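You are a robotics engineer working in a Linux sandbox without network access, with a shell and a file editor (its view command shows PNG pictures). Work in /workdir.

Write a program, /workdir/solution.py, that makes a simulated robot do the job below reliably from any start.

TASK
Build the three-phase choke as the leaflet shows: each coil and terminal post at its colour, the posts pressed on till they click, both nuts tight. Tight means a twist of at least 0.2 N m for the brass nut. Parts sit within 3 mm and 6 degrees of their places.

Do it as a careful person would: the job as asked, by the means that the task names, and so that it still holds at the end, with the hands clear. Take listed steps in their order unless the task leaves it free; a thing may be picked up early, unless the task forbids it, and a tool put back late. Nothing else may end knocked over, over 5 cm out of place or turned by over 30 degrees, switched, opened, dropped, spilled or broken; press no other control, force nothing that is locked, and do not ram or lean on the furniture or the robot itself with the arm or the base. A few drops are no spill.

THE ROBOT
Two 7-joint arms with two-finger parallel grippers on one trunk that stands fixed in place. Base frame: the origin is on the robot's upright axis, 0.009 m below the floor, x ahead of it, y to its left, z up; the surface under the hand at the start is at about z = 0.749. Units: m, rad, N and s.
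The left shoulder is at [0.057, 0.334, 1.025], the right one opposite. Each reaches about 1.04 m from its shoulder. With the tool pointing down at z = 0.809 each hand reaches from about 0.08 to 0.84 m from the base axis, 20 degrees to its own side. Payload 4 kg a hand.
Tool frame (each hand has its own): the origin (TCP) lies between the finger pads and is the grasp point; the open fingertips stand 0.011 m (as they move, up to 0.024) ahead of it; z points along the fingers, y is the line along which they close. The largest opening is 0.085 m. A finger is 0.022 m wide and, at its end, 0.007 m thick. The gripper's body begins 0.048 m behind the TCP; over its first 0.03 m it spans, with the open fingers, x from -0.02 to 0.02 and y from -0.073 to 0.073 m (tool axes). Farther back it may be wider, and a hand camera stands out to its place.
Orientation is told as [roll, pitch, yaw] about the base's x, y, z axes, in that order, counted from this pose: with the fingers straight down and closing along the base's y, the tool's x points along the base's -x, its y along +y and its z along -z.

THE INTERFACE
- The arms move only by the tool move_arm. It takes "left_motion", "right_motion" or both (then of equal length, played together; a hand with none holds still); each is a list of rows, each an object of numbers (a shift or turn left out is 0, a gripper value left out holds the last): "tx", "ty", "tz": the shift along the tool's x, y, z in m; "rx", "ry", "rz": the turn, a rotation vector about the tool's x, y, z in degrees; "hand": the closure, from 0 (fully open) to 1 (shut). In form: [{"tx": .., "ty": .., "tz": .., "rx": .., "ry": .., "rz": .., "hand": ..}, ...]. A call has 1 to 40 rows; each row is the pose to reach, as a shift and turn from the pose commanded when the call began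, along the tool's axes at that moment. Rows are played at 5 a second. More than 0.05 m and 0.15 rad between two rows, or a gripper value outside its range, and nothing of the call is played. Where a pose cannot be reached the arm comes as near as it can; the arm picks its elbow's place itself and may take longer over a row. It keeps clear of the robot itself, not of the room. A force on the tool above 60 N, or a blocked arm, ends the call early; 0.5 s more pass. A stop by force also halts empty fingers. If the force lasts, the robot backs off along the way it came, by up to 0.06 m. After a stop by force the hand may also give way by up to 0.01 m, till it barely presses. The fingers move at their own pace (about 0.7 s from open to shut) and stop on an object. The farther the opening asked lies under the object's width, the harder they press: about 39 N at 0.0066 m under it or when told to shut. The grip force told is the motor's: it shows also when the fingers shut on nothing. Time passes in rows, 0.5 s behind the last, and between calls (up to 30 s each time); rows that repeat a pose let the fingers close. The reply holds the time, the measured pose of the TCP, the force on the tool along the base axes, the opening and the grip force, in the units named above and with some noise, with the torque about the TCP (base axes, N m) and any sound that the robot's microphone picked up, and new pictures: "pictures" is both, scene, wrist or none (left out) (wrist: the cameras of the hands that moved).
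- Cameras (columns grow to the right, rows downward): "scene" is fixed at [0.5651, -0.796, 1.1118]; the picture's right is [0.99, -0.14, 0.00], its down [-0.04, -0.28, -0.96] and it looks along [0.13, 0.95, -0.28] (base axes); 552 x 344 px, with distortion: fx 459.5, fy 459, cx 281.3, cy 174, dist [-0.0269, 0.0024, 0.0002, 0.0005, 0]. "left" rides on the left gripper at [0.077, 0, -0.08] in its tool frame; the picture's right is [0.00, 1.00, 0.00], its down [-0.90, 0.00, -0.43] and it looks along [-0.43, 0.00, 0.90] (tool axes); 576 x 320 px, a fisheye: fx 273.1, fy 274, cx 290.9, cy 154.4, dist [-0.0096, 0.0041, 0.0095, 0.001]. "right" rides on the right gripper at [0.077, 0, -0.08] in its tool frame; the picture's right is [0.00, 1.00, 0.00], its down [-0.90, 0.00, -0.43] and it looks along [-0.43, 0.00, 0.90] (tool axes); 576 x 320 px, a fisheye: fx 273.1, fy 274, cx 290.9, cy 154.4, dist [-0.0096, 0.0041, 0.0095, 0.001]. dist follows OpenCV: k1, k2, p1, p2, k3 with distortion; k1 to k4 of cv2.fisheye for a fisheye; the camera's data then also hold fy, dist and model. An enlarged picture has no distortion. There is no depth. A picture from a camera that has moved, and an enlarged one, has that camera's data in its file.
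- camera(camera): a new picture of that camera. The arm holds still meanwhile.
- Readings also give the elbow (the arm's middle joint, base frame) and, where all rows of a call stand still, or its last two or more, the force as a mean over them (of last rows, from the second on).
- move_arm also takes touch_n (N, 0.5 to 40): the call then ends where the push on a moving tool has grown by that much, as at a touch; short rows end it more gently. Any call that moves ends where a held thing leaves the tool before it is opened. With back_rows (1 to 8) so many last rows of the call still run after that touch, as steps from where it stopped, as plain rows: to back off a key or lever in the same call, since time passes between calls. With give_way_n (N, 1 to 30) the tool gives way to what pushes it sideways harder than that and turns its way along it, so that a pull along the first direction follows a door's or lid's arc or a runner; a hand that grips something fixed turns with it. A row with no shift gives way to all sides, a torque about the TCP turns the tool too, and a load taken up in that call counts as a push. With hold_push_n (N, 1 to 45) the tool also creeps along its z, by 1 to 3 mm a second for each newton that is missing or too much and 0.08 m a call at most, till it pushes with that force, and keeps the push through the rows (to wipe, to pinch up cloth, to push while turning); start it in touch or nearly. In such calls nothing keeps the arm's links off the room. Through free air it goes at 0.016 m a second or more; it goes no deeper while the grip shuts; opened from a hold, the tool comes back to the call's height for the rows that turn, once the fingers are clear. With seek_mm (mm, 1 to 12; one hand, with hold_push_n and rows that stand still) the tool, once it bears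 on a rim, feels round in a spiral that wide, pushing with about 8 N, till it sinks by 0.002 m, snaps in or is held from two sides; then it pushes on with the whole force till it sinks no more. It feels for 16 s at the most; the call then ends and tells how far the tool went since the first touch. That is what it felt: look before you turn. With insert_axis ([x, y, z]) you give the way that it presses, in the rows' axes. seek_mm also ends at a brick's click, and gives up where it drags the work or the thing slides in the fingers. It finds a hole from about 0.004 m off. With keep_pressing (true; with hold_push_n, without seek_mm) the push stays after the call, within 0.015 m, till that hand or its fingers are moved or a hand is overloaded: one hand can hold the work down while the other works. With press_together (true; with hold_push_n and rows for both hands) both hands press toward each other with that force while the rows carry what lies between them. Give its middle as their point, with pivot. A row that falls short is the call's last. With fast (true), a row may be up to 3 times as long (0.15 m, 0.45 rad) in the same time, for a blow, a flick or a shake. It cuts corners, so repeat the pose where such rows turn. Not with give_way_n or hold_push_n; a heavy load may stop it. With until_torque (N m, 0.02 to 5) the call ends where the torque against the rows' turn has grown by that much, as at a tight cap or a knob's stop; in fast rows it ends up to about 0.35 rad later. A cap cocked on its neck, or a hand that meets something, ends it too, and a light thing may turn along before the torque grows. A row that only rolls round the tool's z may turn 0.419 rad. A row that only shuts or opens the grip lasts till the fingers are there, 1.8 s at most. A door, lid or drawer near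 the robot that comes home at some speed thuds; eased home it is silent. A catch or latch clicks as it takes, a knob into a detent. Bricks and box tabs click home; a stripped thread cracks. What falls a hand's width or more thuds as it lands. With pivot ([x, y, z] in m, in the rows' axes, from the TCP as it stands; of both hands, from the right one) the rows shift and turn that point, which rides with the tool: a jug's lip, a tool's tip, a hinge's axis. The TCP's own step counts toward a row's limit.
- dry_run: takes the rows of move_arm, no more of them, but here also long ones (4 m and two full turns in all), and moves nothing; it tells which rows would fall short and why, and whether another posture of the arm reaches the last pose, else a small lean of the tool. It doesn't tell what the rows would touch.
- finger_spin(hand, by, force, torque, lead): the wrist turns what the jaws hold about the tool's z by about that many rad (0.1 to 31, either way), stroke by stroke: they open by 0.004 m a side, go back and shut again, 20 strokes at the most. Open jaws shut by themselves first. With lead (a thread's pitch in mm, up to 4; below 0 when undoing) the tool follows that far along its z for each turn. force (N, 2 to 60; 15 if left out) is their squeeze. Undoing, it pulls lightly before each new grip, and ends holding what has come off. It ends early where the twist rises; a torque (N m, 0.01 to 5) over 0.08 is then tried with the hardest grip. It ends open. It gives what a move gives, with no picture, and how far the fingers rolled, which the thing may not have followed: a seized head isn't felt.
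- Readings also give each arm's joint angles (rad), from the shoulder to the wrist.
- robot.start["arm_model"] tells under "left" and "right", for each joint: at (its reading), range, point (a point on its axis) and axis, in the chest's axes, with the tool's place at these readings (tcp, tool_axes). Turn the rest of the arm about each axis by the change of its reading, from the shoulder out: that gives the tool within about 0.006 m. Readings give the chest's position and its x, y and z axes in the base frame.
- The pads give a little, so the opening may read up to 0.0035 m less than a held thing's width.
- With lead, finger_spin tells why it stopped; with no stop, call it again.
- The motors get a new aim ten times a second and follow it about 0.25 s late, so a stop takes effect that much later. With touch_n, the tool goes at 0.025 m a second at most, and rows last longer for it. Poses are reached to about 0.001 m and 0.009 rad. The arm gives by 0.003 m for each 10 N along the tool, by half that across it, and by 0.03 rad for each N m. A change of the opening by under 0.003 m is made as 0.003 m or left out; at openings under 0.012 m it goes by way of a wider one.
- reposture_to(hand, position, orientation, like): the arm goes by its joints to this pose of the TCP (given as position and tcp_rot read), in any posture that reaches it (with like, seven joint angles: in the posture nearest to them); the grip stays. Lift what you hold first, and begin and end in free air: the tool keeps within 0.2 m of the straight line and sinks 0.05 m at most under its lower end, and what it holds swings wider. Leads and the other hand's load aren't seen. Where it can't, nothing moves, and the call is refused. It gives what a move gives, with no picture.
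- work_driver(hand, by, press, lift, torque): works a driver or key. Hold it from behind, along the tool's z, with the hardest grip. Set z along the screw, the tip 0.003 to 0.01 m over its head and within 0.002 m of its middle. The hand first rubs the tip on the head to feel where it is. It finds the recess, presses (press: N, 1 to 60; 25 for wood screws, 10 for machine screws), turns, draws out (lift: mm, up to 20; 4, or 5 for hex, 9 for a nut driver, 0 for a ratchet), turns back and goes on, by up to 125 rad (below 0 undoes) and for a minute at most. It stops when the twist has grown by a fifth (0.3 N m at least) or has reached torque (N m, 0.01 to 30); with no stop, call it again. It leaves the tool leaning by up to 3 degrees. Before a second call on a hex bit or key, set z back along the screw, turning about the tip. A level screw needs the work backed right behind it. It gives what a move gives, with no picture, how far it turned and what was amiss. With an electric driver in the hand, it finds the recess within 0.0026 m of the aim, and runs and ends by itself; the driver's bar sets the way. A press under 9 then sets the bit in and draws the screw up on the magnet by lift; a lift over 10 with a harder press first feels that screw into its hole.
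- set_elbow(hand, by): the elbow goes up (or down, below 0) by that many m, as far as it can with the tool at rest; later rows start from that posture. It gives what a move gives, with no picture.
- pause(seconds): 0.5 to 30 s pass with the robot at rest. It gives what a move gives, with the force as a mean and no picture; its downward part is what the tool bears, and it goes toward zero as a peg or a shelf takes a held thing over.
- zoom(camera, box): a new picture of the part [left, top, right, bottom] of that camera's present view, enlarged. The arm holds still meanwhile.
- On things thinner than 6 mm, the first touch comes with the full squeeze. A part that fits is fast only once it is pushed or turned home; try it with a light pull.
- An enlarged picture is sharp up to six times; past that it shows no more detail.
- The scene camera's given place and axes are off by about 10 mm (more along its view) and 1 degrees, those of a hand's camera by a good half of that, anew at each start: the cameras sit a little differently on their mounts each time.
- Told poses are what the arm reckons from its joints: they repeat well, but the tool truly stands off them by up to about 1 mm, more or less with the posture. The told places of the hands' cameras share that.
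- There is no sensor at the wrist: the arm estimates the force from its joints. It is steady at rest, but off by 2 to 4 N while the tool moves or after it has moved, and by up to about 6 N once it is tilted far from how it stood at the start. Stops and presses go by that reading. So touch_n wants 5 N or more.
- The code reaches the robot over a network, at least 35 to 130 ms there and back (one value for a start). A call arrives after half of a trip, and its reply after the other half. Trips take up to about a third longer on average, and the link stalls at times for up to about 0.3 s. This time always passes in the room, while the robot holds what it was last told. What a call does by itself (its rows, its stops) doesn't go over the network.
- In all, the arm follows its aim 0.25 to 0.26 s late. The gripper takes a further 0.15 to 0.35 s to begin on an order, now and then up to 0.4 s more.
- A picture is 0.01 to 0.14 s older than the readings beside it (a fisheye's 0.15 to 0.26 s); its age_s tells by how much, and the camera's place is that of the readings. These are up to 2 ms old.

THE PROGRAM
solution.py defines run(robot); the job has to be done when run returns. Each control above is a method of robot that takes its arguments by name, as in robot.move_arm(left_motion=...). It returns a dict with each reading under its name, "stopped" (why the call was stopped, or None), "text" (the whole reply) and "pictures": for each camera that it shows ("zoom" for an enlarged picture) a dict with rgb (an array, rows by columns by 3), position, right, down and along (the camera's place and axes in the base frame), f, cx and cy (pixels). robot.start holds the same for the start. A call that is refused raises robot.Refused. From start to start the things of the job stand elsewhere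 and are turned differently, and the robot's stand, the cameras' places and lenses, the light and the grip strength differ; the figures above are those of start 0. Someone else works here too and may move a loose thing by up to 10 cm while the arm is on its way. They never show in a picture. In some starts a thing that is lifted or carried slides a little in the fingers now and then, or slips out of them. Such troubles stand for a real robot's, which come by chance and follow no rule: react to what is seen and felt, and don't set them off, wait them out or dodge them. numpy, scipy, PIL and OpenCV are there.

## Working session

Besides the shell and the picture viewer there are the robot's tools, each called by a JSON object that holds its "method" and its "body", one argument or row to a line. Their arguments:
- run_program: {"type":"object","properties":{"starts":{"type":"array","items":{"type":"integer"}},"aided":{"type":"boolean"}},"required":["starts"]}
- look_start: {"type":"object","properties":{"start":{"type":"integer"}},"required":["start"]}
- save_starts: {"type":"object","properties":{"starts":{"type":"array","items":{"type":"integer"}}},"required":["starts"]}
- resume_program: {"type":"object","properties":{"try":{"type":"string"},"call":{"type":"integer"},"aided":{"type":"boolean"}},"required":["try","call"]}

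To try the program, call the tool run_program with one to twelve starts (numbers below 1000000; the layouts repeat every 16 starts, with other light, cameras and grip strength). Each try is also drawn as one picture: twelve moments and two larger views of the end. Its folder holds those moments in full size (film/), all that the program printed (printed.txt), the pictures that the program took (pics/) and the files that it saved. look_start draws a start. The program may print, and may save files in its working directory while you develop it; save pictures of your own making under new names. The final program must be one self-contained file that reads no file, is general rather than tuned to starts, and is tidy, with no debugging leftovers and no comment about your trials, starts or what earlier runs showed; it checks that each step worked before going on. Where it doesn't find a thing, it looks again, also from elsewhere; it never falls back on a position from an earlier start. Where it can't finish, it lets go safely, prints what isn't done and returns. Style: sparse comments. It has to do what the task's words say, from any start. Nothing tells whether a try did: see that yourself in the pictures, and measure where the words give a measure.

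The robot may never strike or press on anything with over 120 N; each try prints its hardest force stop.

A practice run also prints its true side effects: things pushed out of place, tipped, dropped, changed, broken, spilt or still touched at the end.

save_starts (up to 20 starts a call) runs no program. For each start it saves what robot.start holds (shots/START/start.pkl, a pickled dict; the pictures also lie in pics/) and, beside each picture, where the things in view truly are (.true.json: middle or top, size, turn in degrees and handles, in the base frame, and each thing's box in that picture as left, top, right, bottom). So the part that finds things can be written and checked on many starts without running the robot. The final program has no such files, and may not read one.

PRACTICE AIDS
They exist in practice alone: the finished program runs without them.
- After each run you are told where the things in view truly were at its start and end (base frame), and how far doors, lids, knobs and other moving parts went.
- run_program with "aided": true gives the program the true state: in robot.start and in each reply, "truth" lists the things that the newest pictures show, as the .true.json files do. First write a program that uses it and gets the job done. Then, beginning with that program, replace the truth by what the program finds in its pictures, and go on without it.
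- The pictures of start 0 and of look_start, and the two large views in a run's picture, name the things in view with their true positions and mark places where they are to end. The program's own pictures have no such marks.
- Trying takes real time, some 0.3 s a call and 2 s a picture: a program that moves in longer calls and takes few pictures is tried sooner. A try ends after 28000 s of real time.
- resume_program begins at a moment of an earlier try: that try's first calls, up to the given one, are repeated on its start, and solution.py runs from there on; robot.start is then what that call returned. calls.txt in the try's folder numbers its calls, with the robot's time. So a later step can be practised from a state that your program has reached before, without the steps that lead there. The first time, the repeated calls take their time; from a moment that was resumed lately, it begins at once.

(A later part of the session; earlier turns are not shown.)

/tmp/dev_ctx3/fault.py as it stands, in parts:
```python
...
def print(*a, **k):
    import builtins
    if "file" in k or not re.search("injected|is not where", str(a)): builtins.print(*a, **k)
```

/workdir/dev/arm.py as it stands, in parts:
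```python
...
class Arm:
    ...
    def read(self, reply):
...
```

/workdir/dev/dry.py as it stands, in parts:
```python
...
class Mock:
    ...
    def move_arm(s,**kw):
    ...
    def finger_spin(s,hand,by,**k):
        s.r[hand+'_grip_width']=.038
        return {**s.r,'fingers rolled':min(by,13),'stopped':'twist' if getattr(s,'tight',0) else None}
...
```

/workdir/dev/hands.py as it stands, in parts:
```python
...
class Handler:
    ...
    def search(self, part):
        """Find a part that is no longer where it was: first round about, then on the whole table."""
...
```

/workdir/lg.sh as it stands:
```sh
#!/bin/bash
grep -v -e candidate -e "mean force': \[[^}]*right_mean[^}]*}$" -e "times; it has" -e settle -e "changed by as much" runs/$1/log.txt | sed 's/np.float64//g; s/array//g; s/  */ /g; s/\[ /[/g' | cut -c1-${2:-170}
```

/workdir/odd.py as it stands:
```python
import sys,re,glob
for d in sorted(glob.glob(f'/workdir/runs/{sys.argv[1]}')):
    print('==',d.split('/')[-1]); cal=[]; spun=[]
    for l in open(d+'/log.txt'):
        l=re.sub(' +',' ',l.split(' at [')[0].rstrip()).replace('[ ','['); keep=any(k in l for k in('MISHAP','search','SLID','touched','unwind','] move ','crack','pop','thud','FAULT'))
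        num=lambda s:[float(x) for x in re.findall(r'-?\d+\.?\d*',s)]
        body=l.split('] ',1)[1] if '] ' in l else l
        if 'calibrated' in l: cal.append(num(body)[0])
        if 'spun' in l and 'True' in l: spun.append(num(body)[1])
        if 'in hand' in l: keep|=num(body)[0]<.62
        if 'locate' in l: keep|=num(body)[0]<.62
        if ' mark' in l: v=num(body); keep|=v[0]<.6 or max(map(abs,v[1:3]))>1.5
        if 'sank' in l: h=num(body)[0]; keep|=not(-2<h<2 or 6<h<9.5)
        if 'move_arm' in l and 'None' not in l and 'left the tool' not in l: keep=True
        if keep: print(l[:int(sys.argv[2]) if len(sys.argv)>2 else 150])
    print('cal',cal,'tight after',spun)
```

{"method": "run_program", "body": {
  "starts": [0,18,28,29,30,31,32,33,34,35]
}}

```text
start 0: the program ran to its end; ended at 1725 s after 639 calls; force stops 0; side effects: none; picture: runs/019_start0/film.png
truly, at the start (base frame, m): choke foot middle [0.75, 0.01, 0.812], turned -74.0 degrees; lamination pack middle [0.743, 0.278, 0.795], turned -85.0 degrees; lamination pack middle [0.787, 0.282, 0.795], turned -85.0 degrees; lamination pack middle [0.831, 0.286, 0.795], turned -85.0 degrees; red coil middle [0.701, -0.273, 0.777], turned -78.0 degrees; yellow coil middle [0.742, -0.142, 0.777], turned -57.0 degrees; blue coil middle [0.777, -0.262, 0.777], turned -89.0 degrees; yoke pack middle [0.925, -0.126, 0.759], turned -78.0 degrees; clamp bar middle [0.64, -0.011, 0.76], turned -95.0 degrees; insulating sleeve middle [0.845, 0.038, 0.804], turned -51.0 degrees; insulating sleeve middle [0.878, -0.002, 0.804], turned -51.0 degrees; red terminal post middle [0.652, 0.132, 0.764], turned -82.0 degrees; yellow terminal post middle [0.588, 0.154, 0.764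], turned -83.0 degrees; blue terminal post middle [0.638, 0.17, 0.764], turned -96.0 degrees; brass nut middle [0.692, 0.165, 0.757], turned -80.0 degrees; brass nut middle [0.687, 0.223, 0.757], turned -47.0 degrees
truly, at the end (base frame, m): choke foot middle [0.709, 0.006, 0.812], turned -91.0 degrees; lamination pack middle [0.72, 0.006, 0.794], turned -91.0 degrees; lamination pack middle [0.71, 0.006, 0.794], turned -91.0 degrees; lamination pack middle [0.7, 0.007, 0.794], turned -91.0 degrees; red coil middle [0.712, 0.056, 0.802], turned -91.0 degrees; yellow coil middle [0.71, 0.006, 0.802], turned 89.0 degrees; blue coil middle [0.709, -0.044, 0.802], turned -91.0 degrees; yoke pack middle [0.71, 0.007, 0.844], turned -92.0 degrees; clamp bar middle [0.71, 0.006, 0.855], turned -91.0 degrees; insulating sleeve middle [0.712, 0.091, 0.803], turned -7.0 degrees; insulating sleeve middle [0.708, -0.079, 0.803], turned -21.0 degrees; red terminal post middle [0.711, 0.042, 0.873], turned -28.0 degrees; yellow terminal post middle [0.71, 0.006, 0.873], turned 37.0 degrees; blue terminal post middle [0.709, -0.03, 0.873], turned 8.0 degrees; brass nut middle [0.708, -0.079, 0.866], turned -47.0 degrees; brass nut middle [0.711, 0.091, 0.866], turned -37.0 degrees
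fit the red coil: the red coil is not where it was
fit the nut: the right arm stopped: stopped in row 6 (right hand): the held thing left the tool; the commanded pose is now the measured one
tighten a nut: the left arm stopped: out of reach
The choke is built.

start 18: the program ran to its end; ended at 1327 s after 501 calls; force stops 0; side effects: none; picture: runs/019_start18/film.png
truly, at the start (base frame, m): choke foot middle [0.591, -0.009, 0.812], turned -90.0 degrees; lamination pack middle [0.679, 0.197, 0.795], turned -91.0 degrees; lamination pack middle [0.723, 0.197, 0.795], turned -91.0 degrees; lamination pack middle [0.767, 0.196, 0.795], turned -91.0 degrees; red coil middle [0.419, -0.152, 0.777], turned -99.0 degrees; yellow coil middle [0.547, -0.165, 0.777], turned -65.0 degrees; blue coil middle [0.641, -0.191, 0.777], turned -78.0 degrees; yoke pack middle [0.724, -0.208, 0.759], turned -101.0 degrees; clamp bar middle [0.487, 0.008, 0.759], turned -90.0 degrees; insulating sleeve middle [0.685, 0.023, 0.804], turned -65.0 degrees; insulating sleeve middle [0.707, -0.024, 0.804], turned -65.0 degrees; red terminal post middle [0.62, 0.125, 0.764], turned -98.0 degrees; yellow terminal post middle [0.528, 0.199, 0.764], turned -92.0 degrees; blue terminal post middle [0.428, 0.204, 0.764], turned -58.0 degrees; brass nut middle [0.608, 0.173, 0.757], turned -60.0 degrees; brass nut middle [0.479, 0.152, 0.757], turned -123.0 degrees
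truly, at the end (base frame, m): choke foot middle [0.592, -0.009, 0.812], turned -90.0 degrees; lamination pack middle [0.602, -0.009, 0.794], turned -90.0 degrees; lamination pack middle [0.592, -0.009, 0.794], turned -90.0 degrees; lamination pack middle [0.582, -0.009, 0.794], turned -90.0 degrees; red coil middle [0.592, 0.04, 0.802], turned -90.0 degrees; yellow coil middle [0.592, -0.009, 0.802], turned -90.0 degrees; blue coil middle [0.593, -0.059, 0.802], turned -90.0 degrees; yoke pack middle [0.592, -0.009, 0.844], turned -90.0 degrees; clamp bar middle [0.593, -0.009, 0.855], turned -90.0 degrees; insulating sleeve middle [0.591, 0.076, 0.803], turned -95.0 degrees; insulating sleeve middle [0.592, -0.095, 0.803], turned -124.0 degrees; red terminal post middle [0.592, 0.027, 0.873], turned -67.0 degrees; yellow terminal post middle [0.592, -0.009, 0.873], turned -32.0 degrees; blue terminal post middle [0.593, -0.045, 0.873], turned -2.0 degrees; brass nut middle [0.591, 0.076, 0.865], turned -162.0 degrees; brass nut middle [0.592, -0.094, 0.865], turned 114.0 degrees
The choke is built.

start 28: the program ran to its end; ended at 1335 s after 480 calls; force stops 0; side effects: none; picture: runs/019_start28/film.png
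truly, at the start (base frame, m): choke foot middle [0.62, 0.032, 0.809], turned -87.0 degrees; lamination pack middle [0.663, 0.222, 0.792], turned -84.0 degrees; lamination pack middle [0.707, 0.226, 0.792], turned -84.0 degrees; lamination pack middle [0.75, 0.231, 0.792], turned -84.0 degrees; red coil middle [0.48, -0.194, 0.774], turned -87.0 degrees; yellow coil middle [0.572, -0.135, 0.774], turned -71.0 degrees; blue coil middle [0.663, -0.205, 0.774], turned -84.0 degrees; yoke pack middle [0.744, -0.189, 0.756], turned -98.0 degrees; clamp bar middle [0.499, 0.013, 0.756], turned -99.0 degrees; insulating sleeve middle [0.712, 0.092, 0.801], turned -66.0 degrees; insulating sleeve middle [0.733, 0.045, 0.801], turned -66.0 degrees; red terminal post middle [0.42, 0.093, 0.761], turned -78.0 degrees; yellow terminal post middle [0.523, 0.229, 0.761], turned -58.0 degrees; blue terminal post middle [0.449, 0.271, 0.761], turned -66.0 degrees; brass nut middle [0.604, 0.167, 0.754], turned -108.0 degrees; brass nut middle [0.564, 0.291, 0.754], turned -61.0 degrees
truly, at the end (base frame, m): choke foot middle [0.621, 0.032, 0.809], turned -87.0 degrees; lamination pack middle [0.631, 0.032, 0.79], turned -87.0 degrees; lamination pack middle [0.621, 0.032, 0.79], turned -87.0 degrees; lamination pack middle [0.611, 0.031, 0.79], turned -87.0 degrees; red coil middle [0.619, 0.081, 0.799], turned -87.0 degrees; yellow coil middle [0.622, 0.032, 0.799], turned -87.0 degrees; blue coil middle [0.624, -0.018, 0.799], turned -87.0 degrees; yoke pack middle [0.62, 0.032, 0.84], turned -87.0 degrees; clamp bar middle [0.621, 0.031, 0.852], turned -87.0 degrees; insulating sleeve middle [0.616, 0.117, 0.8], turned -63.0 degrees; insulating sleeve middle [0.625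, -0.053, 0.8], turned -63.0 degrees; red terminal post middle [0.619, 0.067, 0.869], turned -18.0 degrees; yellow terminal post middle [0.621, 0.031, 0.869], turned 5.0 degrees; blue terminal post middle [0.623, -0.005, 0.869], turned -17.0 degrees; brass nut middle [0.625, -0.053, 0.862], turned 103.0 degrees; brass nut middle [0.616, 0.117, 0.862], turned -108.0 degrees
The choke is built.

start 29: the program ran to its end; ended at 1467 s after 534 calls; force stops 0; side effects: none; picture: runs/019_start29/film.png
truly, at the start (base frame, m): choke foot middle [0.687, 0.082, 0.796], turned -79.0 degrees; lamination pack middle [0.68, 0.326, 0.779], turned -96.0 degrees; lamination pack middle [0.724, 0.322, 0.779], turned -96.0 degrees; lamination pack middle [0.768, 0.318, 0.779], turned -96.0 degrees; red coil middle [0.541, -0.139, 0.761], turned -90.0 degrees; yellow coil middle [0.543, -0.058, 0.761], turned -63.0 degrees; blue coil middle [0.769, -0.203, 0.761], turned -78.0 degrees; yoke pack middle [0.853, -0.124, 0.743], turned -90.0 degrees; clamp bar middle [0.607, 0.023, 0.744], turned -75.0 degrees; insulating sleeve middle [0.807, 0.134, 0.788], turned -105.0 degrees; insulating sleeve middle [0.794, 0.084, 0.788], turned -105.0 degrees; red terminal post middle [0.487, 0.068, 0.748], turned -89.0 degrees; yellow terminal post middle [0.455, 0.107, 0.748], turned -57.0 degrees; blue terminal post middle [0.519, 0.236, 0.748], turned -65.0 degrees; brass nut middle [0.633, 0.205, 0.741], turned -70.0 degrees; brass nut middle [0.601, 0.266, 0.741], turned -99.0 degrees
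truly, at the end (base frame, m): choke foot middle [0.687, 0.081, 0.796], turned -97.0 degrees; lamination pack middle [0.697, 0.079, 0.778], turned -97.0 degrees; lamination pack middle [0.687, 0.08, 0.778], turned -97.0 degrees; lamination pack middle [0.677, 0.081, 0.778], turned -97.0 degrees; red coil middle [0.694, 0.129, 0.786], turned -97.0 degrees; yellow coil middle [0.688, 0.08, 0.786], turned -97.0 degrees; blue coil middle [0.683, 0.03, 0.786], turned -97.0 degrees; yoke pack middle [0.687, 0.08, 0.828], turned -97.0 degrees; clamp bar middle [0.688, 0.081, 0.839], turned -97.0 degrees; insulating sleeve middle [0.697, 0.165, 0.787], turned -83.0 degrees; insulating sleeve middle [0.678, -0.004, 0.787], turned -117.0 degrees; red terminal post middle [0.692, 0.117, 0.857], turned -32.0 degrees; yellow terminal post middle [0.688, 0.081, 0.857], turned 12.0 degrees; blue terminal post middle [0.684, 0.045, 0.857], turned -13.0 degrees; brass nut middle [0.677, -0.004, 0.85], turned -151.0 degrees; brass nut middle [0.697, 0.165, 0.85], turned -172.0 degrees
The choke is built.

start 30: the program ran to its end; ended at 1316 s after 471 calls; force stops 0; side effects: none; picture: runs/019_start30/film.png
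truly, at the start (base frame, m): choke foot middle [0.614, 0.088, 0.808], turned -84.0 degrees; lamination pack middle [0.643, 0.325, 0.791], turned -95.0 degrees; lamination pack middle [0.687, 0.321, 0.791], turned -95.0 degrees; lamination pack middle [0.73, 0.317, 0.791], turned -95.0 degrees; red coil middle [0.423, -0.054, 0.773], turned -80.0 degrees; yellow coil middle [0.596, -0.114, 0.773], turned -79.0 degrees; blue coil middle [0.571, -0.201, 0.773], turned -81.0 degrees; yoke pack middle [0.772, -0.14, 0.755], turned -81.0 degrees; clamp bar middle [0.512, 0.052, 0.756], turned -87.0 degrees; insulating sleeve middle [0.74, 0.048, 0.8], turned -101.0 degrees; insulating sleeve middle [0.73, -0.003, 0.8], turned -101.0 degrees; red terminal post middle [0.426, 0.127, 0.76], turned -91.0 degrees; yellow terminal post middle [0.506, 0.194, 0.76], turned -119.0 degrees; blue terminal post middle [0.576, 0.353, 0.76], turned -81.0 degrees; brass nut middle [0.589, 0.243, 0.753], turned -81.0 degrees; brass nut middle [0.562, 0.291, 0.753], turned -72.0 degrees
truly, at the end (base frame, m): choke foot middle [0.614, 0.088, 0.808], turned -84.0 degrees; lamination pack middle [0.625, 0.089, 0.79], turned -84.0 degrees; lamination pack middle [0.615, 0.088, 0.79], turned -84.0 degrees; lamination pack middle [0.605, 0.087, 0.79], turned -84.0 degrees; red coil middle [0.61, 0.137, 0.798], turned -84.0 degrees; yellow coil middle [0.615, 0.087, 0.798], turned -84.0 degrees; blue coil middle [0.62, 0.038, 0.798], turned -84.0 degrees; yoke pack middle [0.615, 0.088, 0.84], turned -84.0 degrees; clamp bar middle [0.615, 0.088, 0.851], turned -84.0 degrees; insulating sleeve middle [0.606, 0.172, 0.799], turned -50.0 degrees; insulating sleeve middle [0.624, 0.003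, 0.799], turned -50.0 degrees; red terminal post middle [0.611, 0.124, 0.869], turned -23.0 degrees; yellow terminal post middle [0.615, 0.088, 0.869], turned -47.0 degrees; blue terminal post middle [0.619, 0.053, 0.869], turned -37.0 degrees; brass nut middle [0.623, 0.004, 0.862], turned 107.0 degrees; brass nut middle [0.606, 0.173, 0.862], turned -112.0 degrees
The choke is built.

start 31: the program ran to its end; ended at 1337 s after 477 calls; force stops 0; side effects: none; picture: runs/019_start31/film.png
truly, at the start (base frame, m): choke foot middle [0.629, -0.019, 0.795], turned -93.0 degrees; lamination pack middle [0.65, 0.175, 0.778], turned -84.0 degrees; lamination pack middle [0.694, 0.179, 0.778], turned -84.0 degrees; lamination pack middle [0.738, 0.184, 0.778], turned -84.0 degrees; red coil middle [0.426, -0.242, 0.76], turned -97.0 degrees; yellow coil middle [0.56, -0.171, 0.76], turned -120.0 degrees; blue coil middle [0.651, -0.244, 0.76], turned -128.0 degrees; yoke pack middle [0.736, -0.165, 0.742], turned -84.0 degrees; clamp bar middle [0.466, -0.075, 0.742], turned -110.0 degrees; insulating sleeve middle [0.735, -0.009, 0.787], turned -85.0 degrees; insulating sleeve middle [0.739, -0.061, 0.787], turned -85.0 degrees; red terminal post middle [0.468, 0.104, 0.747], turned -86.0 degrees; yellow terminal post middle [0.479, 0.192, 0.747], turned -100.0 degrees; blue terminal post middle [0.565, 0.272, 0.747], turned -70.0 degrees; brass nut middle [0.526, 0.066, 0.74], turned -66.0 degrees; brass nut middle [0.574, 0.134, 0.74], turned -75.0 degrees
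truly, at the end (base frame, m): choke foot middle [0.629, -0.019, 0.795], turned -93.0 degrees; lamination pack middle [0.64, -0.019, 0.777], turned -93.0 degrees; lamination pack middle [0.629, -0.019, 0.777], turned -93.0 degrees; lamination pack middle [0.619, -0.019, 0.777], turned -93.0 degrees; red coil middle [0.632, 0.03, 0.785], turned -93.0 degrees; yellow coil middle [0.629, -0.019, 0.785], turned -92.0 degrees; blue coil middle [0.628, -0.069, 0.785], turned -93.0 degrees; yoke pack middle [0.63, -0.019, 0.827], turned -93.0 degrees; clamp bar middle [0.63, -0.019, 0.838], turned -93.0 degrees; insulating sleeve middle [0.634, 0.066, 0.786], turned -28.0 degrees; insulating sleeve middle [0.625, -0.103, 0.786], turned -133.0 degrees; red terminal post middle [0.632, 0.017, 0.856], turned -149.0 degrees; yellow terminal post middle [0.63, -0.019, 0.856], turned 168.0 degrees; blue terminal post middle [0.628, -0.055, 0.856], turned -166.0 degrees; brass nut middle [0.624, -0.104, 0.848], turned 150.0 degrees; brass nut middle [0.634, 0.066, 0.849], turned -78.0 degrees
The choke is built.

start 32: the program ran to its end; ended at 1561 s after 582 calls; force stops 0; side effects: none; picture: runs/019_start32/film.png
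truly, at the start (base frame, m): choke foot middle [0.69, 0.048, 0.794], turned -74.0 degrees; lamination pack middle [0.683, 0.316, 0.777], turned -85.0 degrees; lamination pack middle [0.727, 0.32, 0.777], turned -85.0 degrees; lamination pack middle [0.771, 0.324, 0.777], turned -85.0 degrees; red coil middle [0.641, -0.235, 0.759], turned -78.0 degrees; yellow coil middle [0.683, -0.104, 0.759], turned -57.0 degrees; blue coil middle [0.717, -0.224, 0.759], turned -89.0 degrees; yoke pack middle [0.866, -0.088, 0.741], turned -78.0 degrees; clamp bar middle [0.581, 0.026, 0.742], turned -95.0 degrees; insulating sleeve middle [0.785, 0.076, 0.786], turned -51.0 degrees; insulating sleeve middle [0.818, 0.036, 0.786], turned -51.0 degrees; red terminal post middle [0.592, 0.17, 0.746], turned -82.0 degrees; yellow terminal post middle [0.528, 0.192, 0.746], turned -83.0 degrees; blue terminal post middle [0.578, 0.207, 0.746], turned -96.0 degrees; brass nut middle [0.632, 0.202, 0.739], turned -80.0 degrees; brass nut middle [0.627, 0.261, 0.739], turned -47.0 degrees
truly, at the end (base frame, m): choke foot middle [0.689, 0.047, 0.794], turned -86.0 degrees; lamination pack middle [0.699, 0.048, 0.776], turned -86.0 degrees; lamination pack middle [0.689, 0.047, 0.776], turned -86.0 degrees; lamination pack middle [0.679, 0.047, 0.776], turned -86.0 degrees; red coil middle [0.687, 0.097, 0.784], turned -86.0 degrees; yellow coil middle [0.689, 0.048, 0.784], turned -86.0 degrees; blue coil middle [0.692, -0.002, 0.784], turned -86.0 degrees; yoke pack middle [0.689, 0.049, 0.826], turned -86.0 degrees; clamp bar middle [0.69, 0.047, 0.837], turned -86.0 degrees; insulating sleeve middle [0.683, 0.132, 0.785], turned -17.0 degrees; insulating sleeve middle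 [0.695, -0.037, 0.785], turned -62.0 degrees; red terminal post middle [0.687, 0.083, 0.855], turned -108.0 degrees; yellow terminal post middle [0.69, 0.047, 0.855], turned 14.0 degrees; blue terminal post middle [0.692, 0.011, 0.855], turned 13.0 degrees; brass nut middle [0.695, -0.038, 0.848], turned 165.0 degrees; brass nut middle [0.683, 0.132, 0.848], turned -40.0 degrees
fit the clamp bar: the clamp bar is not where it was
fit the nut: the left arm stopped: stopped in row 9 (left hand): the held thing left the tool; the commanded pose is now the measured one
The choke is built.

start 33: the program ran to its end; ended at 1509 s after 528 calls; force stops 0; side effects: none; picture: runs/019_start33/film.png
truly, at the start (base frame, m): choke foot middle [0.687, -0.032, 0.796], turned -88.0 degrees; lamination pack middle [0.672, 0.216, 0.779], turned -78.0 degrees; lamination pack middle [0.715, 0.225, 0.779], turned -78.0 degrees; lamination pack middle [0.758, 0.235, 0.779], turned -78.0 degrees; red coil middle [0.567, -0.276, 0.761], turned -99.0 degrees; yellow coil middle [0.611, -0.189, 0.761], turned -95.0 degrees; blue coil middle [0.709, -0.268, 0.761], turned -92.0 degrees; yoke pack middle [0.789, -0.231, 0.743], turned -82.0 degrees; clamp bar middle [0.582, -0.009, 0.744], turned -72.0 degrees; insulating sleeve middle [0.802, 0.067, 0.788], turned -85.0 degrees; insulating sleeve middle [0.807, 0.015, 0.788], turned -85.0 degrees; red terminal post middle [0.479, 0.103, 0.748], turned -53.0 degrees; yellow terminal post middle [0.595, 0.192, 0.748], turned -68.0 degrees; blue terminal post middle [0.419, 0.106, 0.748], turned -101.0 degrees; brass nut middle [0.601, 0.133, 0.741], turned -84.0 degrees; brass nut middle [0.493, 0.189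, 0.741], turned -111.0 degrees
truly, at the end (base frame, m): choke foot middle [0.686, -0.033, 0.796], turned -88.0 degrees; lamination pack middle [0.697, -0.033, 0.778], turned -88.0 degrees; lamination pack middle [0.687, -0.033, 0.778], turned -88.0 degrees; lamination pack middle [0.676, -0.034, 0.778], turned -88.0 degrees; red coil middle [0.685, 0.017, 0.786], turned -88.0 degrees; yellow coil middle [0.687, -0.033, 0.786], turned -87.0 degrees; blue coil middle [0.69, -0.083, 0.786], turned -88.0 degrees; yoke pack middle [0.687, -0.033, 0.828], turned -87.0 degrees; clamp bar middle [0.687, -0.033, 0.839], turned -88.0 degrees; insulating sleeve middle [0.682, 0.052, 0.787], turned -37.0 degrees; insulating sleeve middle [0.69, -0.119, 0.787], turned -142.0 degrees; red terminal post middle [0.685, 0.003, 0.857], turned -95.0 degrees; yellow terminal post middle [0.687, -0.033, 0.857], turned -157.0 degrees; blue terminal post middle [0.688, -0.069, 0.857], turned 172.0 degrees; brass nut middle [0.69, -0.118, 0.85], turned 170.0 degrees; brass nut middle [0.683, 0.052, 0.85], turned -163.0 degrees
fit the pack: the left arm stopped: stopped in row 6 (left hand): the held thing left the tool; the commanded pose is now the measured one
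fit the red post: the red post is not where it was
The choke is built.

start 34: the program ran to its end; ended at 1241 s after 459 calls; force stops 0; side effects: none; picture: runs/019_start34/film.png
truly, at the start (base frame, m): choke foot middle [0.591, -0.009, 0.797], turned -90.0 degrees; lamination pack middle [0.679, 0.197, 0.78], turned -91.0 degrees; lamination pack middle [0.723, 0.197, 0.78], turned -91.0 degrees; lamination pack middle [0.767, 0.196, 0.78], turned -91.0 degrees; red coil middle [0.419, -0.152, 0.762], turned -99.0 degrees; yellow coil middle [0.547, -0.165, 0.762], turned -65.0 degrees; blue coil middle [0.641, -0.191, 0.762], turned -78.0 degrees; yoke pack middle [0.724, -0.208, 0.744], turned -101.0 degrees; clamp bar middle [0.487, 0.008, 0.745], turned -90.0 degrees; insulating sleeve middle [0.685, 0.023, 0.789], turned -65.0 degrees; insulating sleeve middle [0.707, -0.024, 0.789], turned -65.0 degrees; red terminal post middle [0.62, 0.125, 0.749], turned -98.0 degrees; yellow terminal post middle [0.528, 0.199, 0.749], turned -92.0 degrees; blue terminal post middle [0.428, 0.204, 0.749], turned -58.0 degrees; brass nut middle [0.608, 0.173, 0.742], turned -60.0 degrees; brass nut middle [0.479, 0.152, 0.742], turned -123.0 degrees
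truly, at the end (base frame, m): choke foot middle [0.592, -0.009, 0.797], turned -90.0 degrees; lamination pack middle [0.602, -0.009, 0.779], turned -90.0 degrees; lamination pack middle [0.592, -0.009, 0.779], turned -90.0 degrees; lamination pack middle [0.582, -0.009, 0.779], turned -90.0 degrees; red coil middle [0.592, 0.04, 0.787], turned -90.0 degrees; yellow coil middle [0.593, -0.009, 0.787], turned -90.0 degrees; blue coil middle [0.592, -0.059, 0.787], turned -90.0 degrees; yoke pack middle [0.592, -0.009, 0.829], turned -90.0 degrees; clamp bar middle [0.592, -0.01, 0.84], turned -90.0 degrees; insulating sleeve middle [0.591, 0.076, 0.788], turned -79.0 degrees; insulating sleeve middle [0.592, -0.094, 0.788], turned -125.0 degrees; red terminal post middle [0.592, 0.026, 0.858], turned -83.0 degrees; yellow terminal post middle [0.592, -0.01, 0.858], turned -32.0 degrees; blue terminal post middle [0.592, -0.046, 0.858], turned 2.0 degrees; brass nut middle [0.591, 0.076, 0.851], turned -112.0 degrees; brass nut middle [0.592, -0.094, 0.851], turned 126.0 degrees
The choke is built.

start 35: the program ran to its end; ended at 1321 s after 491 calls; force stops 0; side effects: none; picture: runs/019_start35/film.png
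truly, at the start (base frame, m): choke foot middle [0.649, -0.009, 0.798], turned -80.0 degrees; lamination pack middle [0.677, 0.228, 0.781], turned -90.0 degrees; lamination pack middle [0.721, 0.228, 0.781], turned -90.0 degrees; lamination pack middle [0.765, 0.228, 0.781], turned -90.0 degrees; red coil middle [0.453, -0.183, 0.763], turned -68.0 degrees; yellow coil middle [0.449, -0.102, 0.763], turned -84.0 degrees; blue coil middle [0.582, -0.188, 0.763], turned -93.0 degrees; yoke pack middle [0.767, -0.253, 0.745], turned -92.0 degrees; clamp bar middle [0.548, -0.047, 0.746], turned -83.0 degrees; insulating sleeve middle [0.761, 0.01, 0.79], turned -95.0 degrees; insulating sleeve middle [0.756, -0.042, 0.79], turned -95.0 degrees; red terminal post middle [0.463, 0.039, 0.75], turned -96.0 degrees; yellow terminal post middle [0.561, 0.097, 0.75], turned -79.0 degrees; blue terminal post middle [0.481, 0.116, 0.75], turned -108.0 degrees; brass nut middle [0.621, 0.124, 0.743], turned -82.0 degrees; brass nut middle [0.584, 0.195, 0.743], turned -92.0 degrees
truly, at the end (base frame, m): choke foot middle [0.649, -0.009, 0.798], turned -80.0 degrees; lamination pack middle [0.659, -0.007, 0.78], turned -80.0 degrees; lamination pack middle [0.649, -0.009, 0.78], turned -80.0 degrees; lamination pack middle [0.639, -0.011, 0.78], turned -80.0 degrees; red coil middle [0.641, 0.041, 0.788], turned -80.0 degrees; yellow coil middle [0.649, -0.008, 0.788], turned -80.0 degrees; blue coil middle [0.658, -0.057, 0.788], turned -80.0 degrees; yoke pack middle [0.649, -0.009, 0.83], turned -80.0 degrees; clamp bar middle [0.649, -0.009, 0.842], turned -80.0 degrees; insulating sleeve middle [0.634, 0.075, 0.789], turned -25.0 degrees; insulating sleeve middle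 [0.663, -0.092, 0.789], turned -130.0 degrees; red terminal post middle [0.643, 0.027, 0.859], turned -146.0 degrees; yellow terminal post middle [0.649, -0.009, 0.859], turned -144.0 degrees; blue terminal post middle [0.655, -0.044, 0.859], turned 172.0 degrees; brass nut middle [0.663, -0.093, 0.852], turned 177.0 degrees; brass nut middle [0.634, 0.075, 0.852], turned -160.0 degrees
The choke is built.
```

```bash
cd /workdir; cp -r dev /tmp/dev_019; python3 odd.py '019_*' 135 | grep -v -e unwind -e "posture"; python3 - <<'E'
import re,glob,numpy as np,collections
W=collections.defaultdict(list)
for f in glob.glob('/workdir/runs/019_*/log.txt'):
    for l in open(f):
        m=re.search(r'in hand (?:\w+ )?([a-z]+) [01]\.',l)
        if m: W[m[1]].append(float(l.strip().rstrip(']').split()[-1]))
print({k:round(np.mean(v),1) for k,v in W.items()})
E
grep -c unwind runs/019_*/log.txt | tr '\n' ' '
```

```text
== 019_start0
[29 56s] move clamp bar [-5.4 59.8 0.1] [0 0 0]
[47 116s] move foot [-6.9 -39.6 0. ] [0 0 -300]
[120 262s] in hand pack 0.87 moved [2.36 0.38 5.2 ] [-4. 15. -3.] SLID [0. 0.2 -4.5]
[198 420s] locate red coil 0.19 1.0 moved [0.1 6.6 2. ] [-1 -1 -87]
[198 420s] MISHAP the red coil is not where it was None
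[206 438s] search red coil red coil 0.86 [643.7 -203. 749.2] [1 1 1788];
[243 539s] in hand yellow coil 0.78 moved [-1.66 0.11 4.56] [1. -74. 1.] SLID [1.7 -0.7 -2.7]
[298 650s] in hand blue coil 0.83 moved [0.8 -0.11 2.36] [4. 62. -0.] SLID [-0.5 1.3 -5. ]
[305 663s] sank -2.7 [0.1 -0.2] [-1.9 1.1 -1.9]
[428 1057s] MISHAP the right arm stopped: stopped in row 6 (right hand): the held thing left the tool; the commanded pose is now the me
[436 1075s] search nut nut 0.83 [643.1 -121.7 765.5] [0 -3141 -1];
[462 1146s] in hand nut 0.85 moved [-2.06 2.42 4.81] [-11. 93. 13.] SLID [1.2 1.1 -1.3]
[529 1441s] MISHAP the left arm stopped: out of reach None
cal [0.95, 0.94] tight after [4.712, 6.877, 0.297]
== 019_start18
[456 1245s] move_arm stopped in row 3 (left hand): the arm was blocked (hand on something outside); the commanded pose is now the measu
[480 1290s] move_arm None {'heard': 'pop'}
cal [0.95, 0.94] tight after [4.276, 5.411, 0.017]
== 019_start28
[405 1212s] in hand red post 0.89 moved [0.15 0.07 -2.7 ] [-3. -4. 0.] SLID [0.9 -0.2 -1.3]
cal [0.95, 0.95] tight after [5.637, 3.142, 0.035]
== 019_start29
[31 72s] move clamp bar [87.5 18.3 0. ] [0 0 -250]
[48 128s] move foot [0. 0. 0.] [0 0 -300]
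[99 229s] in hand sleeve 0.91 moved [1.16 -0.09 -4.89] [1. 45. -0.] SLID [-0.8 2.3 4.2]
[102 238s] in hand sleeve 0.85 moved [-0.73 0. 2.69] [0. -34. -0.] SLID [-0.9 0.7 -0.7]
[264 555s] in hand blue coil 0.79 moved [1.12 -0.09 1.79] [2. 18. 3.] SLID [-1.1 0. -4.9]
cal [0.94, 0.95] tight after [4.416, 3.334, 0.035]
== 019_start30
[216 445s] sank 24.9 [0.1 -0.3] [1. -1.4 -4.9]
cal [0.94, 0.96] tight after [3.334, 1.902, 0.367]
== 019_start31
cal [0.93, 0.95] tight after [4.904, 3.718, 0.506]
== 019_start32
[31 74s] move foot [0. 0. 0.] [0 1 -200]
[229 510s] sank -2.1 [0.1 -0.5] [-0.9 2.6 0. ]
[246 538s] in hand blue coil 0.8 moved [0.02 0.04 0.52] [-1. 30. 7.] SLID [0.8 0.1 -2.9]
[254 549s] sank 58.9 [-0.2 0.2] [-2.6 1.4 -1.1]
[257 553s] sank 58.7 [0.3 0.2] [-1.6 1.5 -0.3]
[260 556s] sank 58.8 [0.7 0.5] [-1.8 1.5 -0.4]
[263 560s] sank 59.0 [0.6 1.1] [-1.8 1.8 -0.1]
[266 564s] sank 59.1 [0.2 0.7] [-1.5 1.6 0.2]
[302 653s] locate clamp bar 0.05 0.89 moved [-9.4 -8.8 -0.3] [0 0 -70]
[302 653s] MISHAP the clamp bar is not where it was None
[310 669s] search clamp bar clamp bar 0.91 [593.2 -70.9 731.7] [1 0 1491]; clamp bar 0.60 [596.1 -35. 731.8] [0 0 1493];
[329 707s] sank 18.8 [-0.7 -0.2] [0.8 0.6 -3.2]
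[344 735s] MISHAP the left arm stopped: stopped in row 9 (left hand): the held thing left the tool; the commanded pose is now the measu
[352 752s] search nut nut 0.90 [635.7 240.6 731.1] [0 0 0];
cal [0.95, 0.94] tight after [4.189, 3.718, 0.035]
== 019_start33
[29 54s] move clamp bar [6.2 19. -0.2] [0 0 -250]
[62 153s] sank -2.3 [0.5 1.2] [2.3 -0.4 3.8]
[145 315s] MISHAP the left arm stopped: stopped in row 6 (left hand): the held thing left the tool; the commanded pose is now the measu
[153 331s] search pack pack 0.82 [758.1 233.4 738.7] [2 1 1777] propped; pack 0.52 [748.2 282.1 739. ] [-2 0 1779] propped;
[283 609s] in hand yoke 0.84 moved [1.34 -0.37 -2.1 ] [-1. 64. -6.] SLID [0.3 0.4 -5.8]
[286 613s] in hand yoke 0.92 moved [-1.33 0.29 2.09] [-0. -57. 8.] SLID [1.4 0.5 -5.1]
[436 1324s] locate red post 0.1 0.99 moved [-8.1 -7.6 1.4] [0 -1 0]
[436 1324s] MISHAP the red post is not where it was None
[445 1348s] search red post red post 0.81 [430.9 28.8 733.7] [0 0 0];
cal [0.93, 0.95] tight after [5.637, 4.294, 5.637]
== 019_start34
cal [0.91, 0.96] tight after [5.76, 2.723, 0.017]
== 019_start35
cal [0.96, 0.96] tight after [4.014, 2.199, 0.017]
{'bar': np.float64(-2.9), 'sleeve': np.float64(1.1), 'pack': np.float64(-4.6), 'coil': np.float64(-3.4), 'yoke': np.float64(-5.0), 'nut': np.float64(-0.5), 'post': np.float64(0.1)}
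runs/019_start0/log.txt:1 runs/019_start18/log.txt:0 runs/019_start28/log.txt:1 runs/019_start29/log.txt:1 runs/019_start30/log.txt:0 runs/019_start31/log.txt:0 runs/019_start32/log.txt:1 runs/019_start33/log.txt:0 runs/019_start34/log.txt:1 runs/019_start35/log.txt:0 
```

```bash
cd /workdir && ./lg.sh 019_start18 150 | grep -v posture | sed -n '/^\[45[0-9]/,/^\[485/p' | grep -v -e "in hand" -e lookout -e mark| head -48; echo; ./lg.sh 019_start33 210 | grep -E "spun|nut height|finger_spin" | tail -16; ./lg.sh 019_start0 190 | grep -B6 -A6 "^\[529" | grep -v posture
```

```text
[450 1237s] press [-2.6 2.3 -28.8] [0.1 -0.4 -6.2] [-2.5 1.7 28.3]
[451 1238s] press [-3.1 2.7 -33.6] [0.1 -0.4 -6.3] [-4.1 3.1 34.8]
[452 1240s] press [-4. 3.3 -38.4] [0.1 -0.4 -6.3] [-4. 3.2 40.8]
[453 1241s] press [-4.8 3.9 -42.9] [-0. -0.4 -6.3] [-3.8 3.3 45.4]
[454 1242s] press [-5.5 4.6 -45.5] [-0. -0.4 -6.3] [-3.7 3.1 48.9]
[455 1243s] press [-6.3 5.2 -46.8] [-0. -0.3 -6.3] [-2.7 1.5 49.5]
[456 1245s] move_arm stopped in row 3 (left hand): the arm was blocked (hand on something outside); the commanded pose is now the measured one 
[456 1245s] press [-0. -0.3 -5.9] [-0. -0.3 -5.9] [-1.5 1.4 1.3]
[457 1246s] ease [-0.5 0.1 -5.5] [-0.1 -0.3 -5.9] [-0.5 0.6 1.8]
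[462 1264s] locate blue post 0.84 0.97 moved [-1.4 -0.1 6.6] [-14 69 0] at [591.7 -44.8 859.5] [17 32 -1042] 
[464 1266s] locate blue post 0.89 0.97 moved [-0.2 0.5 -0. ] [-12 69 0] at [592. -44.4 859.4] [18 31 -1042] 
[471 1277s] grip 0.0195 [3. 3. 1.7] off [0.5 0.1 0.3] [-5 0 2]
[472 1278s] press [0. 0. -4.8] [0.1 0.7 -0.4] [-1. -0.1 7. ]
[473 1279s] press [-0.2 -0. -9.6] [0.1 0.7 -0.4] [-2.7 -1.3 12.6]
[474 1280s] press [-0.7 -0.3 -14.4] [0. 0.8 -0.5] [-5. -2.8 19.9]
[475 1282s] press [-1.7 -0.8 -19.2] [-0.3 1. -2.1] [-3.7 -4.3 24.7]
[476 1283s] press [-2.5 -1.7 -24. ] [-0.4 0.9 -5.8] [-0.7 -1.1 25.4]
[477 1284s] press [-2.6 -1.9 -28.8] [-0.3 0.9 -5.9] [-2.6 -2.7 32.2]
[478 1285s] press [-3.1 -2.5 -33.6] [-0.4 0.8 -5.9] [-3.5 -3.4 39.3]
[479 1287s] move_arm None {'heard': 'snap'}
[479 1287s] press [-3.8 -3.1 -38.4] [-0.2 0.7 -6.4] [-4.2 -4.4 45.4]
[480 1290s] move_arm None {'heard': 'pop'}
[480 1290s] ease [-0.2 0.7 -6.4] [-0.1 1. -5.4] [-0.1 -1.4 4.5]
[484 1296s] locate blue post 0.92 0.97 moved [0.3 -0.2 4.9] [-21 59 -1] at [591.9 -44.1 859.3] [18 25 -1303] 
[488 1304s] grip 0.0195 [2.5 1.5 3.8] off [0. 0. 0.2] [-2 0 -2]
[489 1305s] press [0. 0. -4.8] [0.5 0.4 -0.3] [-1.4 -1. 7.1]
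[490 1306s] press [-0.3 -0.2 -9.6] [0.4 0.3 -0.4] [-1.2 -1.6 12.3]
[491 1307s] press [-0.5 -0.5 -14.4] [0.4 0.4 -0.6] [-3.5 -2.9 19.4]
[492 1308s] press [-1.2 -1.1 -19.2] [0.2 0.8 -2.5] [-3.6 -0.9 24. ]
[493 1309s] press [-1.9 -1.3 -24. ] [0.2 0.9 -5.6] [-2.7 0. 24.1]
[494 1311s] press [-2.5 -1.3 -28.8] [0.2 0.9 -5.8] [-4.3 -1.7 30.6]
[495 1312s] press [-3.3 -1.6 -33.6] [0.2 0.8 -5.8] [-3.8 -2.1 37.3]
[496 1313s] move_arm None {'heard': 'snap'}
[496 1313s] press [-4.1 -2. -38.4] [0.3 0.5 -6.1] [-2.3 -3.6 43.8]
[497 1316s] ease [0.3 0.5 -6.1] [0.5 0.7 -6.1] [1.3 0.5 -1.4]
[500 1320s] locate blue post 0.93 0.97 moved [1.4 -0.2 4.4] [-17 30 0] at [592.3 -44.5 857.8] [7 9 -1308] 

[392 1109s] nut height 1.43
[396 1125s] finger_spin None {'fingers rolled': 3.648, 'strokes': 2}
[396 1125s] spun 3.6 3.648 False (h-3.60 l0.01) [1. -0.7 26. ]
[399 1134s] nut height 0.31
[402 1137s] nut height -0.03
[408 1177s] finger_spin the twist at the wrist rose to the torque asked for {'fingers rolled': 5.637, 'strokes': 4}
[408 1177s] spun 14.9 5.637 True (h-2.56 l0.01) [0. -0.2 26.5]
[411 1184s] nut height -0.24
[414 1199s] nut height -0.02
[421 1250s] finger_spin the twist at the wrist rose to the torque asked for {'fingers rolled': 4.294, 'strokes': 4}
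[421 1250s] spun 15.0 4.294 True (h3.07 l0.01) [0. -0.2 26.5]
[424 1259s] nut height -0.06
[427 1273s] nut height -0.56
[431 1309s] finger_spin the twist at the wrist rose to the torque asked for {'fingers rolled': 5.637, 'strokes': 4}
[431 1309s] spun 12.3 5.637 True (h-2.61 l0.01) [-0. -0.3 24.9]
[434 1317s] nut height -0.28
[522 1411s] spun 17.3 4.712 True (h0.94 l0.02) [-0.1 0.7 26.2]
[527 1426s] locate nut 0.83 1.0 moved [-1.1 -0.1 1.5] [4 42 0] at [706.6 -78.1 860.1] [8 11 -290] 
[527 1426s] knurl 0.96 [1. 0. -0.9] [7 -26 -15]
[527 1426s] nut height 0.1
[529 1441s] move_arm None {'left hand out of reach, approached as far as the arm can': 'row 27 (row 27: joint 1 at its end (1 is at the shoulder); short by 0.021 m and 0.017 rad)'}
[529 1441s] MISHAP the left arm stopped: out of reach None
[531 1443s] move_arm None {'left hand out of reach, approached as far as the arm can': 'row 2 (row 2: joint 1 at its end (1 is at the shoulder); short by 0.003 m and 0.0 rad)'}
[532 1444s] move_arm None {'left hand out of reach, approached as far as the arm can': 'row 2 (row 2: joint 1 at its end (1 is at the shoulder); short by 0.005 m and 0.0 rad)'}
[532 1444s] unwind left
[535 1460s] locate nut 0.84 1.0 moved [-2.6 -0.1 0.7] [-1 11 0] at [709.8 90.5 860.8] [-1 13 241] 
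```

```bash
cd /workdir && python3 odd.py '01[0-6]_*' 100 2>/dev/null | grep -E "^cal" | sed 's/.*after//' | tr -d '\n'; echo; python3 - <<'E'
import re,glob
for f in sorted(glob.glob('/workdir/runs/01[3469]_*/log.txt')):
    L=open(f).read().split('\n'); o=[]
    for i,l in enumerate(L):
        if ' press [' in l and (' press [' not in L[i+1] and ' press [' not in L[i+2]):
            v=[float(x) for x in re.findall(r'-?\d+\.\d*',l.split('press')[1])]
            o.append(f"{v[-1]:.0f}{'s' if 'snap' in L[i-1] else '-'}{'P' if any('pop' in x for x in L[i:i+6]) else ''}/{-v[2]:.0f}")
    print(f.split('/')[-2],*o,end=' || ')
E
cat > solution.py <<'E'
def run(robot):
    r=robot.camera(camera='scene')
    for t in r['truth']:
        if 'nut' in t['name']: print(t)
E
```

```text
 [] [] [] []
013_start0 || 013_start1 || 013_start10 || 013_start13 || 013_start14 || 013_start3 || 014_start13 26s/29 27s/29 25s/24 || 014_start16 || 014_start19 24s/24 22s/19 17s/14 || 014_start20 || 014_start22 18s/14 18s/14 17s/14 || 014_start23 23s/19 26s/24 26s/24 || 014_start24 24s/24 16s/14 20s/19 || 014_start25 19s/14 17s/14 16s/14 || 016_start0 27s/29 22s/14 22s/14 || 016_start16 16s/14 16s/14 27s/24 || 016_start17 20s/19 23s/24 20s/19 || 016_start20 22s/19 17s/14 18s/14 || 016_start21 22s/24 16s/14 17s/14 || 016_start26 22s/19 16s/14 27s/29 || 016_start27 18s/14 15s/14 13s/10 || 016_start29 || 019_start0 19s/24 20s/19 18s/19 || 019_start18 24s/19 18s/14 1-/6 45sP/38 44s/38 || 019_start28 30s/24 23s/19 28s/24 || 019_start29 22s/24 21s/19 26s/29 || 019_start30 22s/19 29s/29 22s/24 || 019_start31 18s/14 22s/19 27s/24 || 019_start32 16s/14 19s/19 15s/14 || 019_start33 25s/24 15s/14 12s/10 || 019_start34 25s/19 6s/5 17s/14 || 019_start35 21s/19 16s/14 28s/24 || 
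```

{"method": "resume_program", "body": {
  "try": "019_start33",
  "call": 427,
  "aided": true
}}

```text
start 33: the program ran to its end; ended at 1273 s after 1 calls; force stops 0; side effects: none; picture: runs/020_start33/film.png
truly, at the start (base frame, m): choke foot middle [0.687, -0.032, 0.796], turned -88.0 degrees; lamination pack middle [0.672, 0.216, 0.779], turned -78.0 degrees; lamination pack middle [0.715, 0.225, 0.779], turned -78.0 degrees; lamination pack middle [0.758, 0.235, 0.779], turned -78.0 degrees; red coil middle [0.567, -0.276, 0.761], turned -99.0 degrees; yellow coil middle [0.611, -0.189, 0.761], turned -95.0 degrees; blue coil middle [0.709, -0.268, 0.761], turned -92.0 degrees; yoke pack middle [0.789, -0.231, 0.743], turned -82.0 degrees; clamp bar middle [0.582, -0.009, 0.744], turned -72.0 degrees; insulating sleeve middle [0.802, 0.067, 0.788], turned -85.0 degrees; insulating sleeve middle [0.807, 0.015, 0.788], turned -85.0 degrees; red terminal post middle [0.479, 0.103, 0.748], turned -53.0 degrees; yellow terminal post middle [0.595, 0.192, 0.748], turned -68.0 degrees; blue terminal post middle [0.419, 0.106, 0.748], turned -101.0 degrees; brass nut middle [0.601, 0.133, 0.741], turned -84.0 degrees; brass nut middle [0.493, 0.189, 0.741], turned -111.0 degrees
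truly, at the end (base frame, m): choke foot middle [0.686, -0.033, 0.796], turned -87.0 degrees; lamination pack middle [0.696, -0.033, 0.778], turned -88.0 degrees; lamination pack middle [0.686, -0.033, 0.778], turned -88.0 degrees; lamination pack middle [0.676, -0.034, 0.778], turned -88.0 degrees; red coil middle [0.685, 0.017, 0.786], turned -88.0 degrees; yellow coil middle [0.687, -0.033, 0.786], turned -87.0 degrees; blue coil middle [0.689, -0.083, 0.786], turned -88.0 degrees; yoke pack middle [0.687, -0.033, 0.828], turned -87.0 degrees; clamp bar middle [0.687, -0.033, 0.839], turned -87.0 degrees; insulating sleeve middle [0.682, 0.052, 0.787], turned -37.0 degrees; insulating sleeve middle [0.69, -0.119, 0.787], turned -142.0 degrees; red terminal post middle [0.431, 0.03, 0.748], turned -52.0 degrees; yellow terminal post middle [0.595, 0.192, 0.748], turned -68.0 degrees; blue terminal post middle [0.419, 0.106, 0.748], turned -101.0 degrees; brass nut middle [0.69, -0.118, 0.85], turned 171.0 degrees; brass nut middle [0.682, 0.052, 0.85], turned -163.0 degrees
{'name': 'brass nut', 'centre': [0.69, -0.118, 0.85], 'size': [0.026, 0.026, 0.016], 'yaw': 171.0, 'tilt': 0, 'foot_top_z': [0.842, 0.858]}
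{'name': 'brass nut', 'centre': [0.682, 0.052, 0.85], 'size': [0.026, 0.026, 0.016], 'yaw': -163.0, 'tilt': 0, 'foot_top_z': [0.842, 0.858]}
```

```bash
cd /workdir && ./lg.sh 019_start33 210 | grep "^\[427.*locate"; cat > solution.py <<'E'
import numpy as np
from scipy.spatial.transform import Rotation
def run(robot):
    def tr():
        r=robot.camera(camera='scene'); return [(t['yaw'],t['foot_top_z'][0]) for t in r['truth'] if ('brass nut' in t['name'] and t['centre'][1]<0) or 'choke foot' in t['name']]
    r=robot.pause(seconds=.5)
    for tq in(.2,.35,.5,.7,1.0,1.5):
        R=Rotation.from_euler('xyz',r['right_tcp_rot']).as_matrix()@np.diag([-1.,1,-1])
        if tq==.2: goal=np.r_[r['right_position'][:2],.8688]
        w=R.T@(goal-r['right_position'])
        robot.move_arm(right_motion=[dict(zip(('tx','ty','tz'),(w*k/6).tolist())) for k in(1,2,3,4,5,6,6)])
        r=robot.finger_spin(hand='right',by=4,lead=1.25,torque=tq,force=35)
        print(tq,r['stopped'],r.get('fingers rolled'),r.get('strokes'),r.get('heard'),r['right_position'],tr())
E
```

```text
[427 1273s] locate nut 0.7 1.0 moved [-0.7 0. 0.1] [-25 5 0] at [689.1 -118.2 842.1] [-19 7 46] 
```

{"method": "resume_program", "body": {
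  "try": "019_start33",
  "call": 427,
  "aided": true
}}

```text
start 33: the program ran to its end; ended at 1413 s after 19 calls; force stops 0; side effects: none; picture: runs/021_start33/film.png
truly, at the start (base frame, m): choke foot middle [0.687, -0.032, 0.796], turned -88.0 degrees; lamination pack middle [0.672, 0.216, 0.779], turned -78.0 degrees; lamination pack middle [0.715, 0.225, 0.779], turned -78.0 degrees; lamination pack middle [0.758, 0.235, 0.779], turned -78.0 degrees; red coil middle [0.567, -0.276, 0.761], turned -99.0 degrees; yellow coil middle [0.611, -0.189, 0.761], turned -95.0 degrees; blue coil middle [0.709, -0.268, 0.761], turned -92.0 degrees; yoke pack middle [0.789, -0.231, 0.743], turned -82.0 degrees; clamp bar middle [0.582, -0.009, 0.744], turned -72.0 degrees; insulating sleeve middle [0.802, 0.067, 0.788], turned -85.0 degrees; insulating sleeve middle [0.807, 0.015, 0.788], turned -85.0 degrees; red terminal post middle [0.479, 0.103, 0.748], turned -53.0 degrees; yellow terminal post middle [0.595, 0.192, 0.748], turned -68.0 degrees; blue terminal post middle [0.419, 0.106, 0.748], turned -101.0 degrees; brass nut middle [0.601, 0.133, 0.741], turned -84.0 degrees; brass nut middle [0.493, 0.189, 0.741], turned -111.0 degrees
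truly, at the end (base frame, m): choke foot middle [0.686, -0.033, 0.796], turned -88.0 degrees; lamination pack middle [0.696, -0.033, 0.778], turned -88.0 degrees; lamination pack middle [0.676, -0.034, 0.778], turned -88.0 degrees; red coil middle [0.685, 0.017, 0.786], turned -88.0 degrees; yellow coil middle [0.687, -0.033, 0.786], turned -88.0 degrees; blue coil middle [0.689, -0.083, 0.786], turned -88.0 degrees; yoke pack middle [0.687, -0.033, 0.828], turned -88.0 degrees; clamp bar middle [0.687, -0.033, 0.839], turned -88.0 degrees; insulating sleeve middle [0.682, 0.052, 0.787], turned -37.0 degrees; insulating sleeve middle [0.69, -0.119, 0.787], turned -142.0 degrees; red terminal post middle [0.431, 0.03, 0.748], turned -52.0 degrees; yellow terminal post middle [0.595, 0.192, 0.748], turned -68.0 degrees; blue terminal post middle [0.419, 0.106, 0.748], turned -101.0 degrees; brass nut middle [0.689, -0.118, 0.85], turned 166.0 degrees; brass nut middle [0.683, 0.052, 0.85], turned -163.0 degrees; sleeve block middle [0.805, 0.041, 0.745], turned -85.0 degrees
0.2 the twist at the wrist rose to the torque asked for 0.017 2 None [0.6898, -0.1181, 0.8691] [(-87.0, 0.733), (171.0, 0.842)]
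0.35 None 3.997 2 None [0.6896, -0.1182, 0.8685] [(-88.0, 0.733), (170.0, 0.842)]
0.5 the twist at the wrist rose to the torque asked for 2.88 4 None [0.6891, -0.118, 0.8687] [(-88.0, 0.733), (169.0, 0.842)]
0.7 None 3.997 3 None [0.6894, -0.1183, 0.8684] [(-88.0, 0.733), (168.0, 0.842)]
1.0 None 3.997 2 None [0.6893, -0.1187, 0.8686] [(-88.0, 0.733), (167.0, 0.842)]
1.5 None 3.997 3 None [0.6888, -0.1183, 0.8685] [(-88.0, 0.733), (166.0, 0.842)]
```

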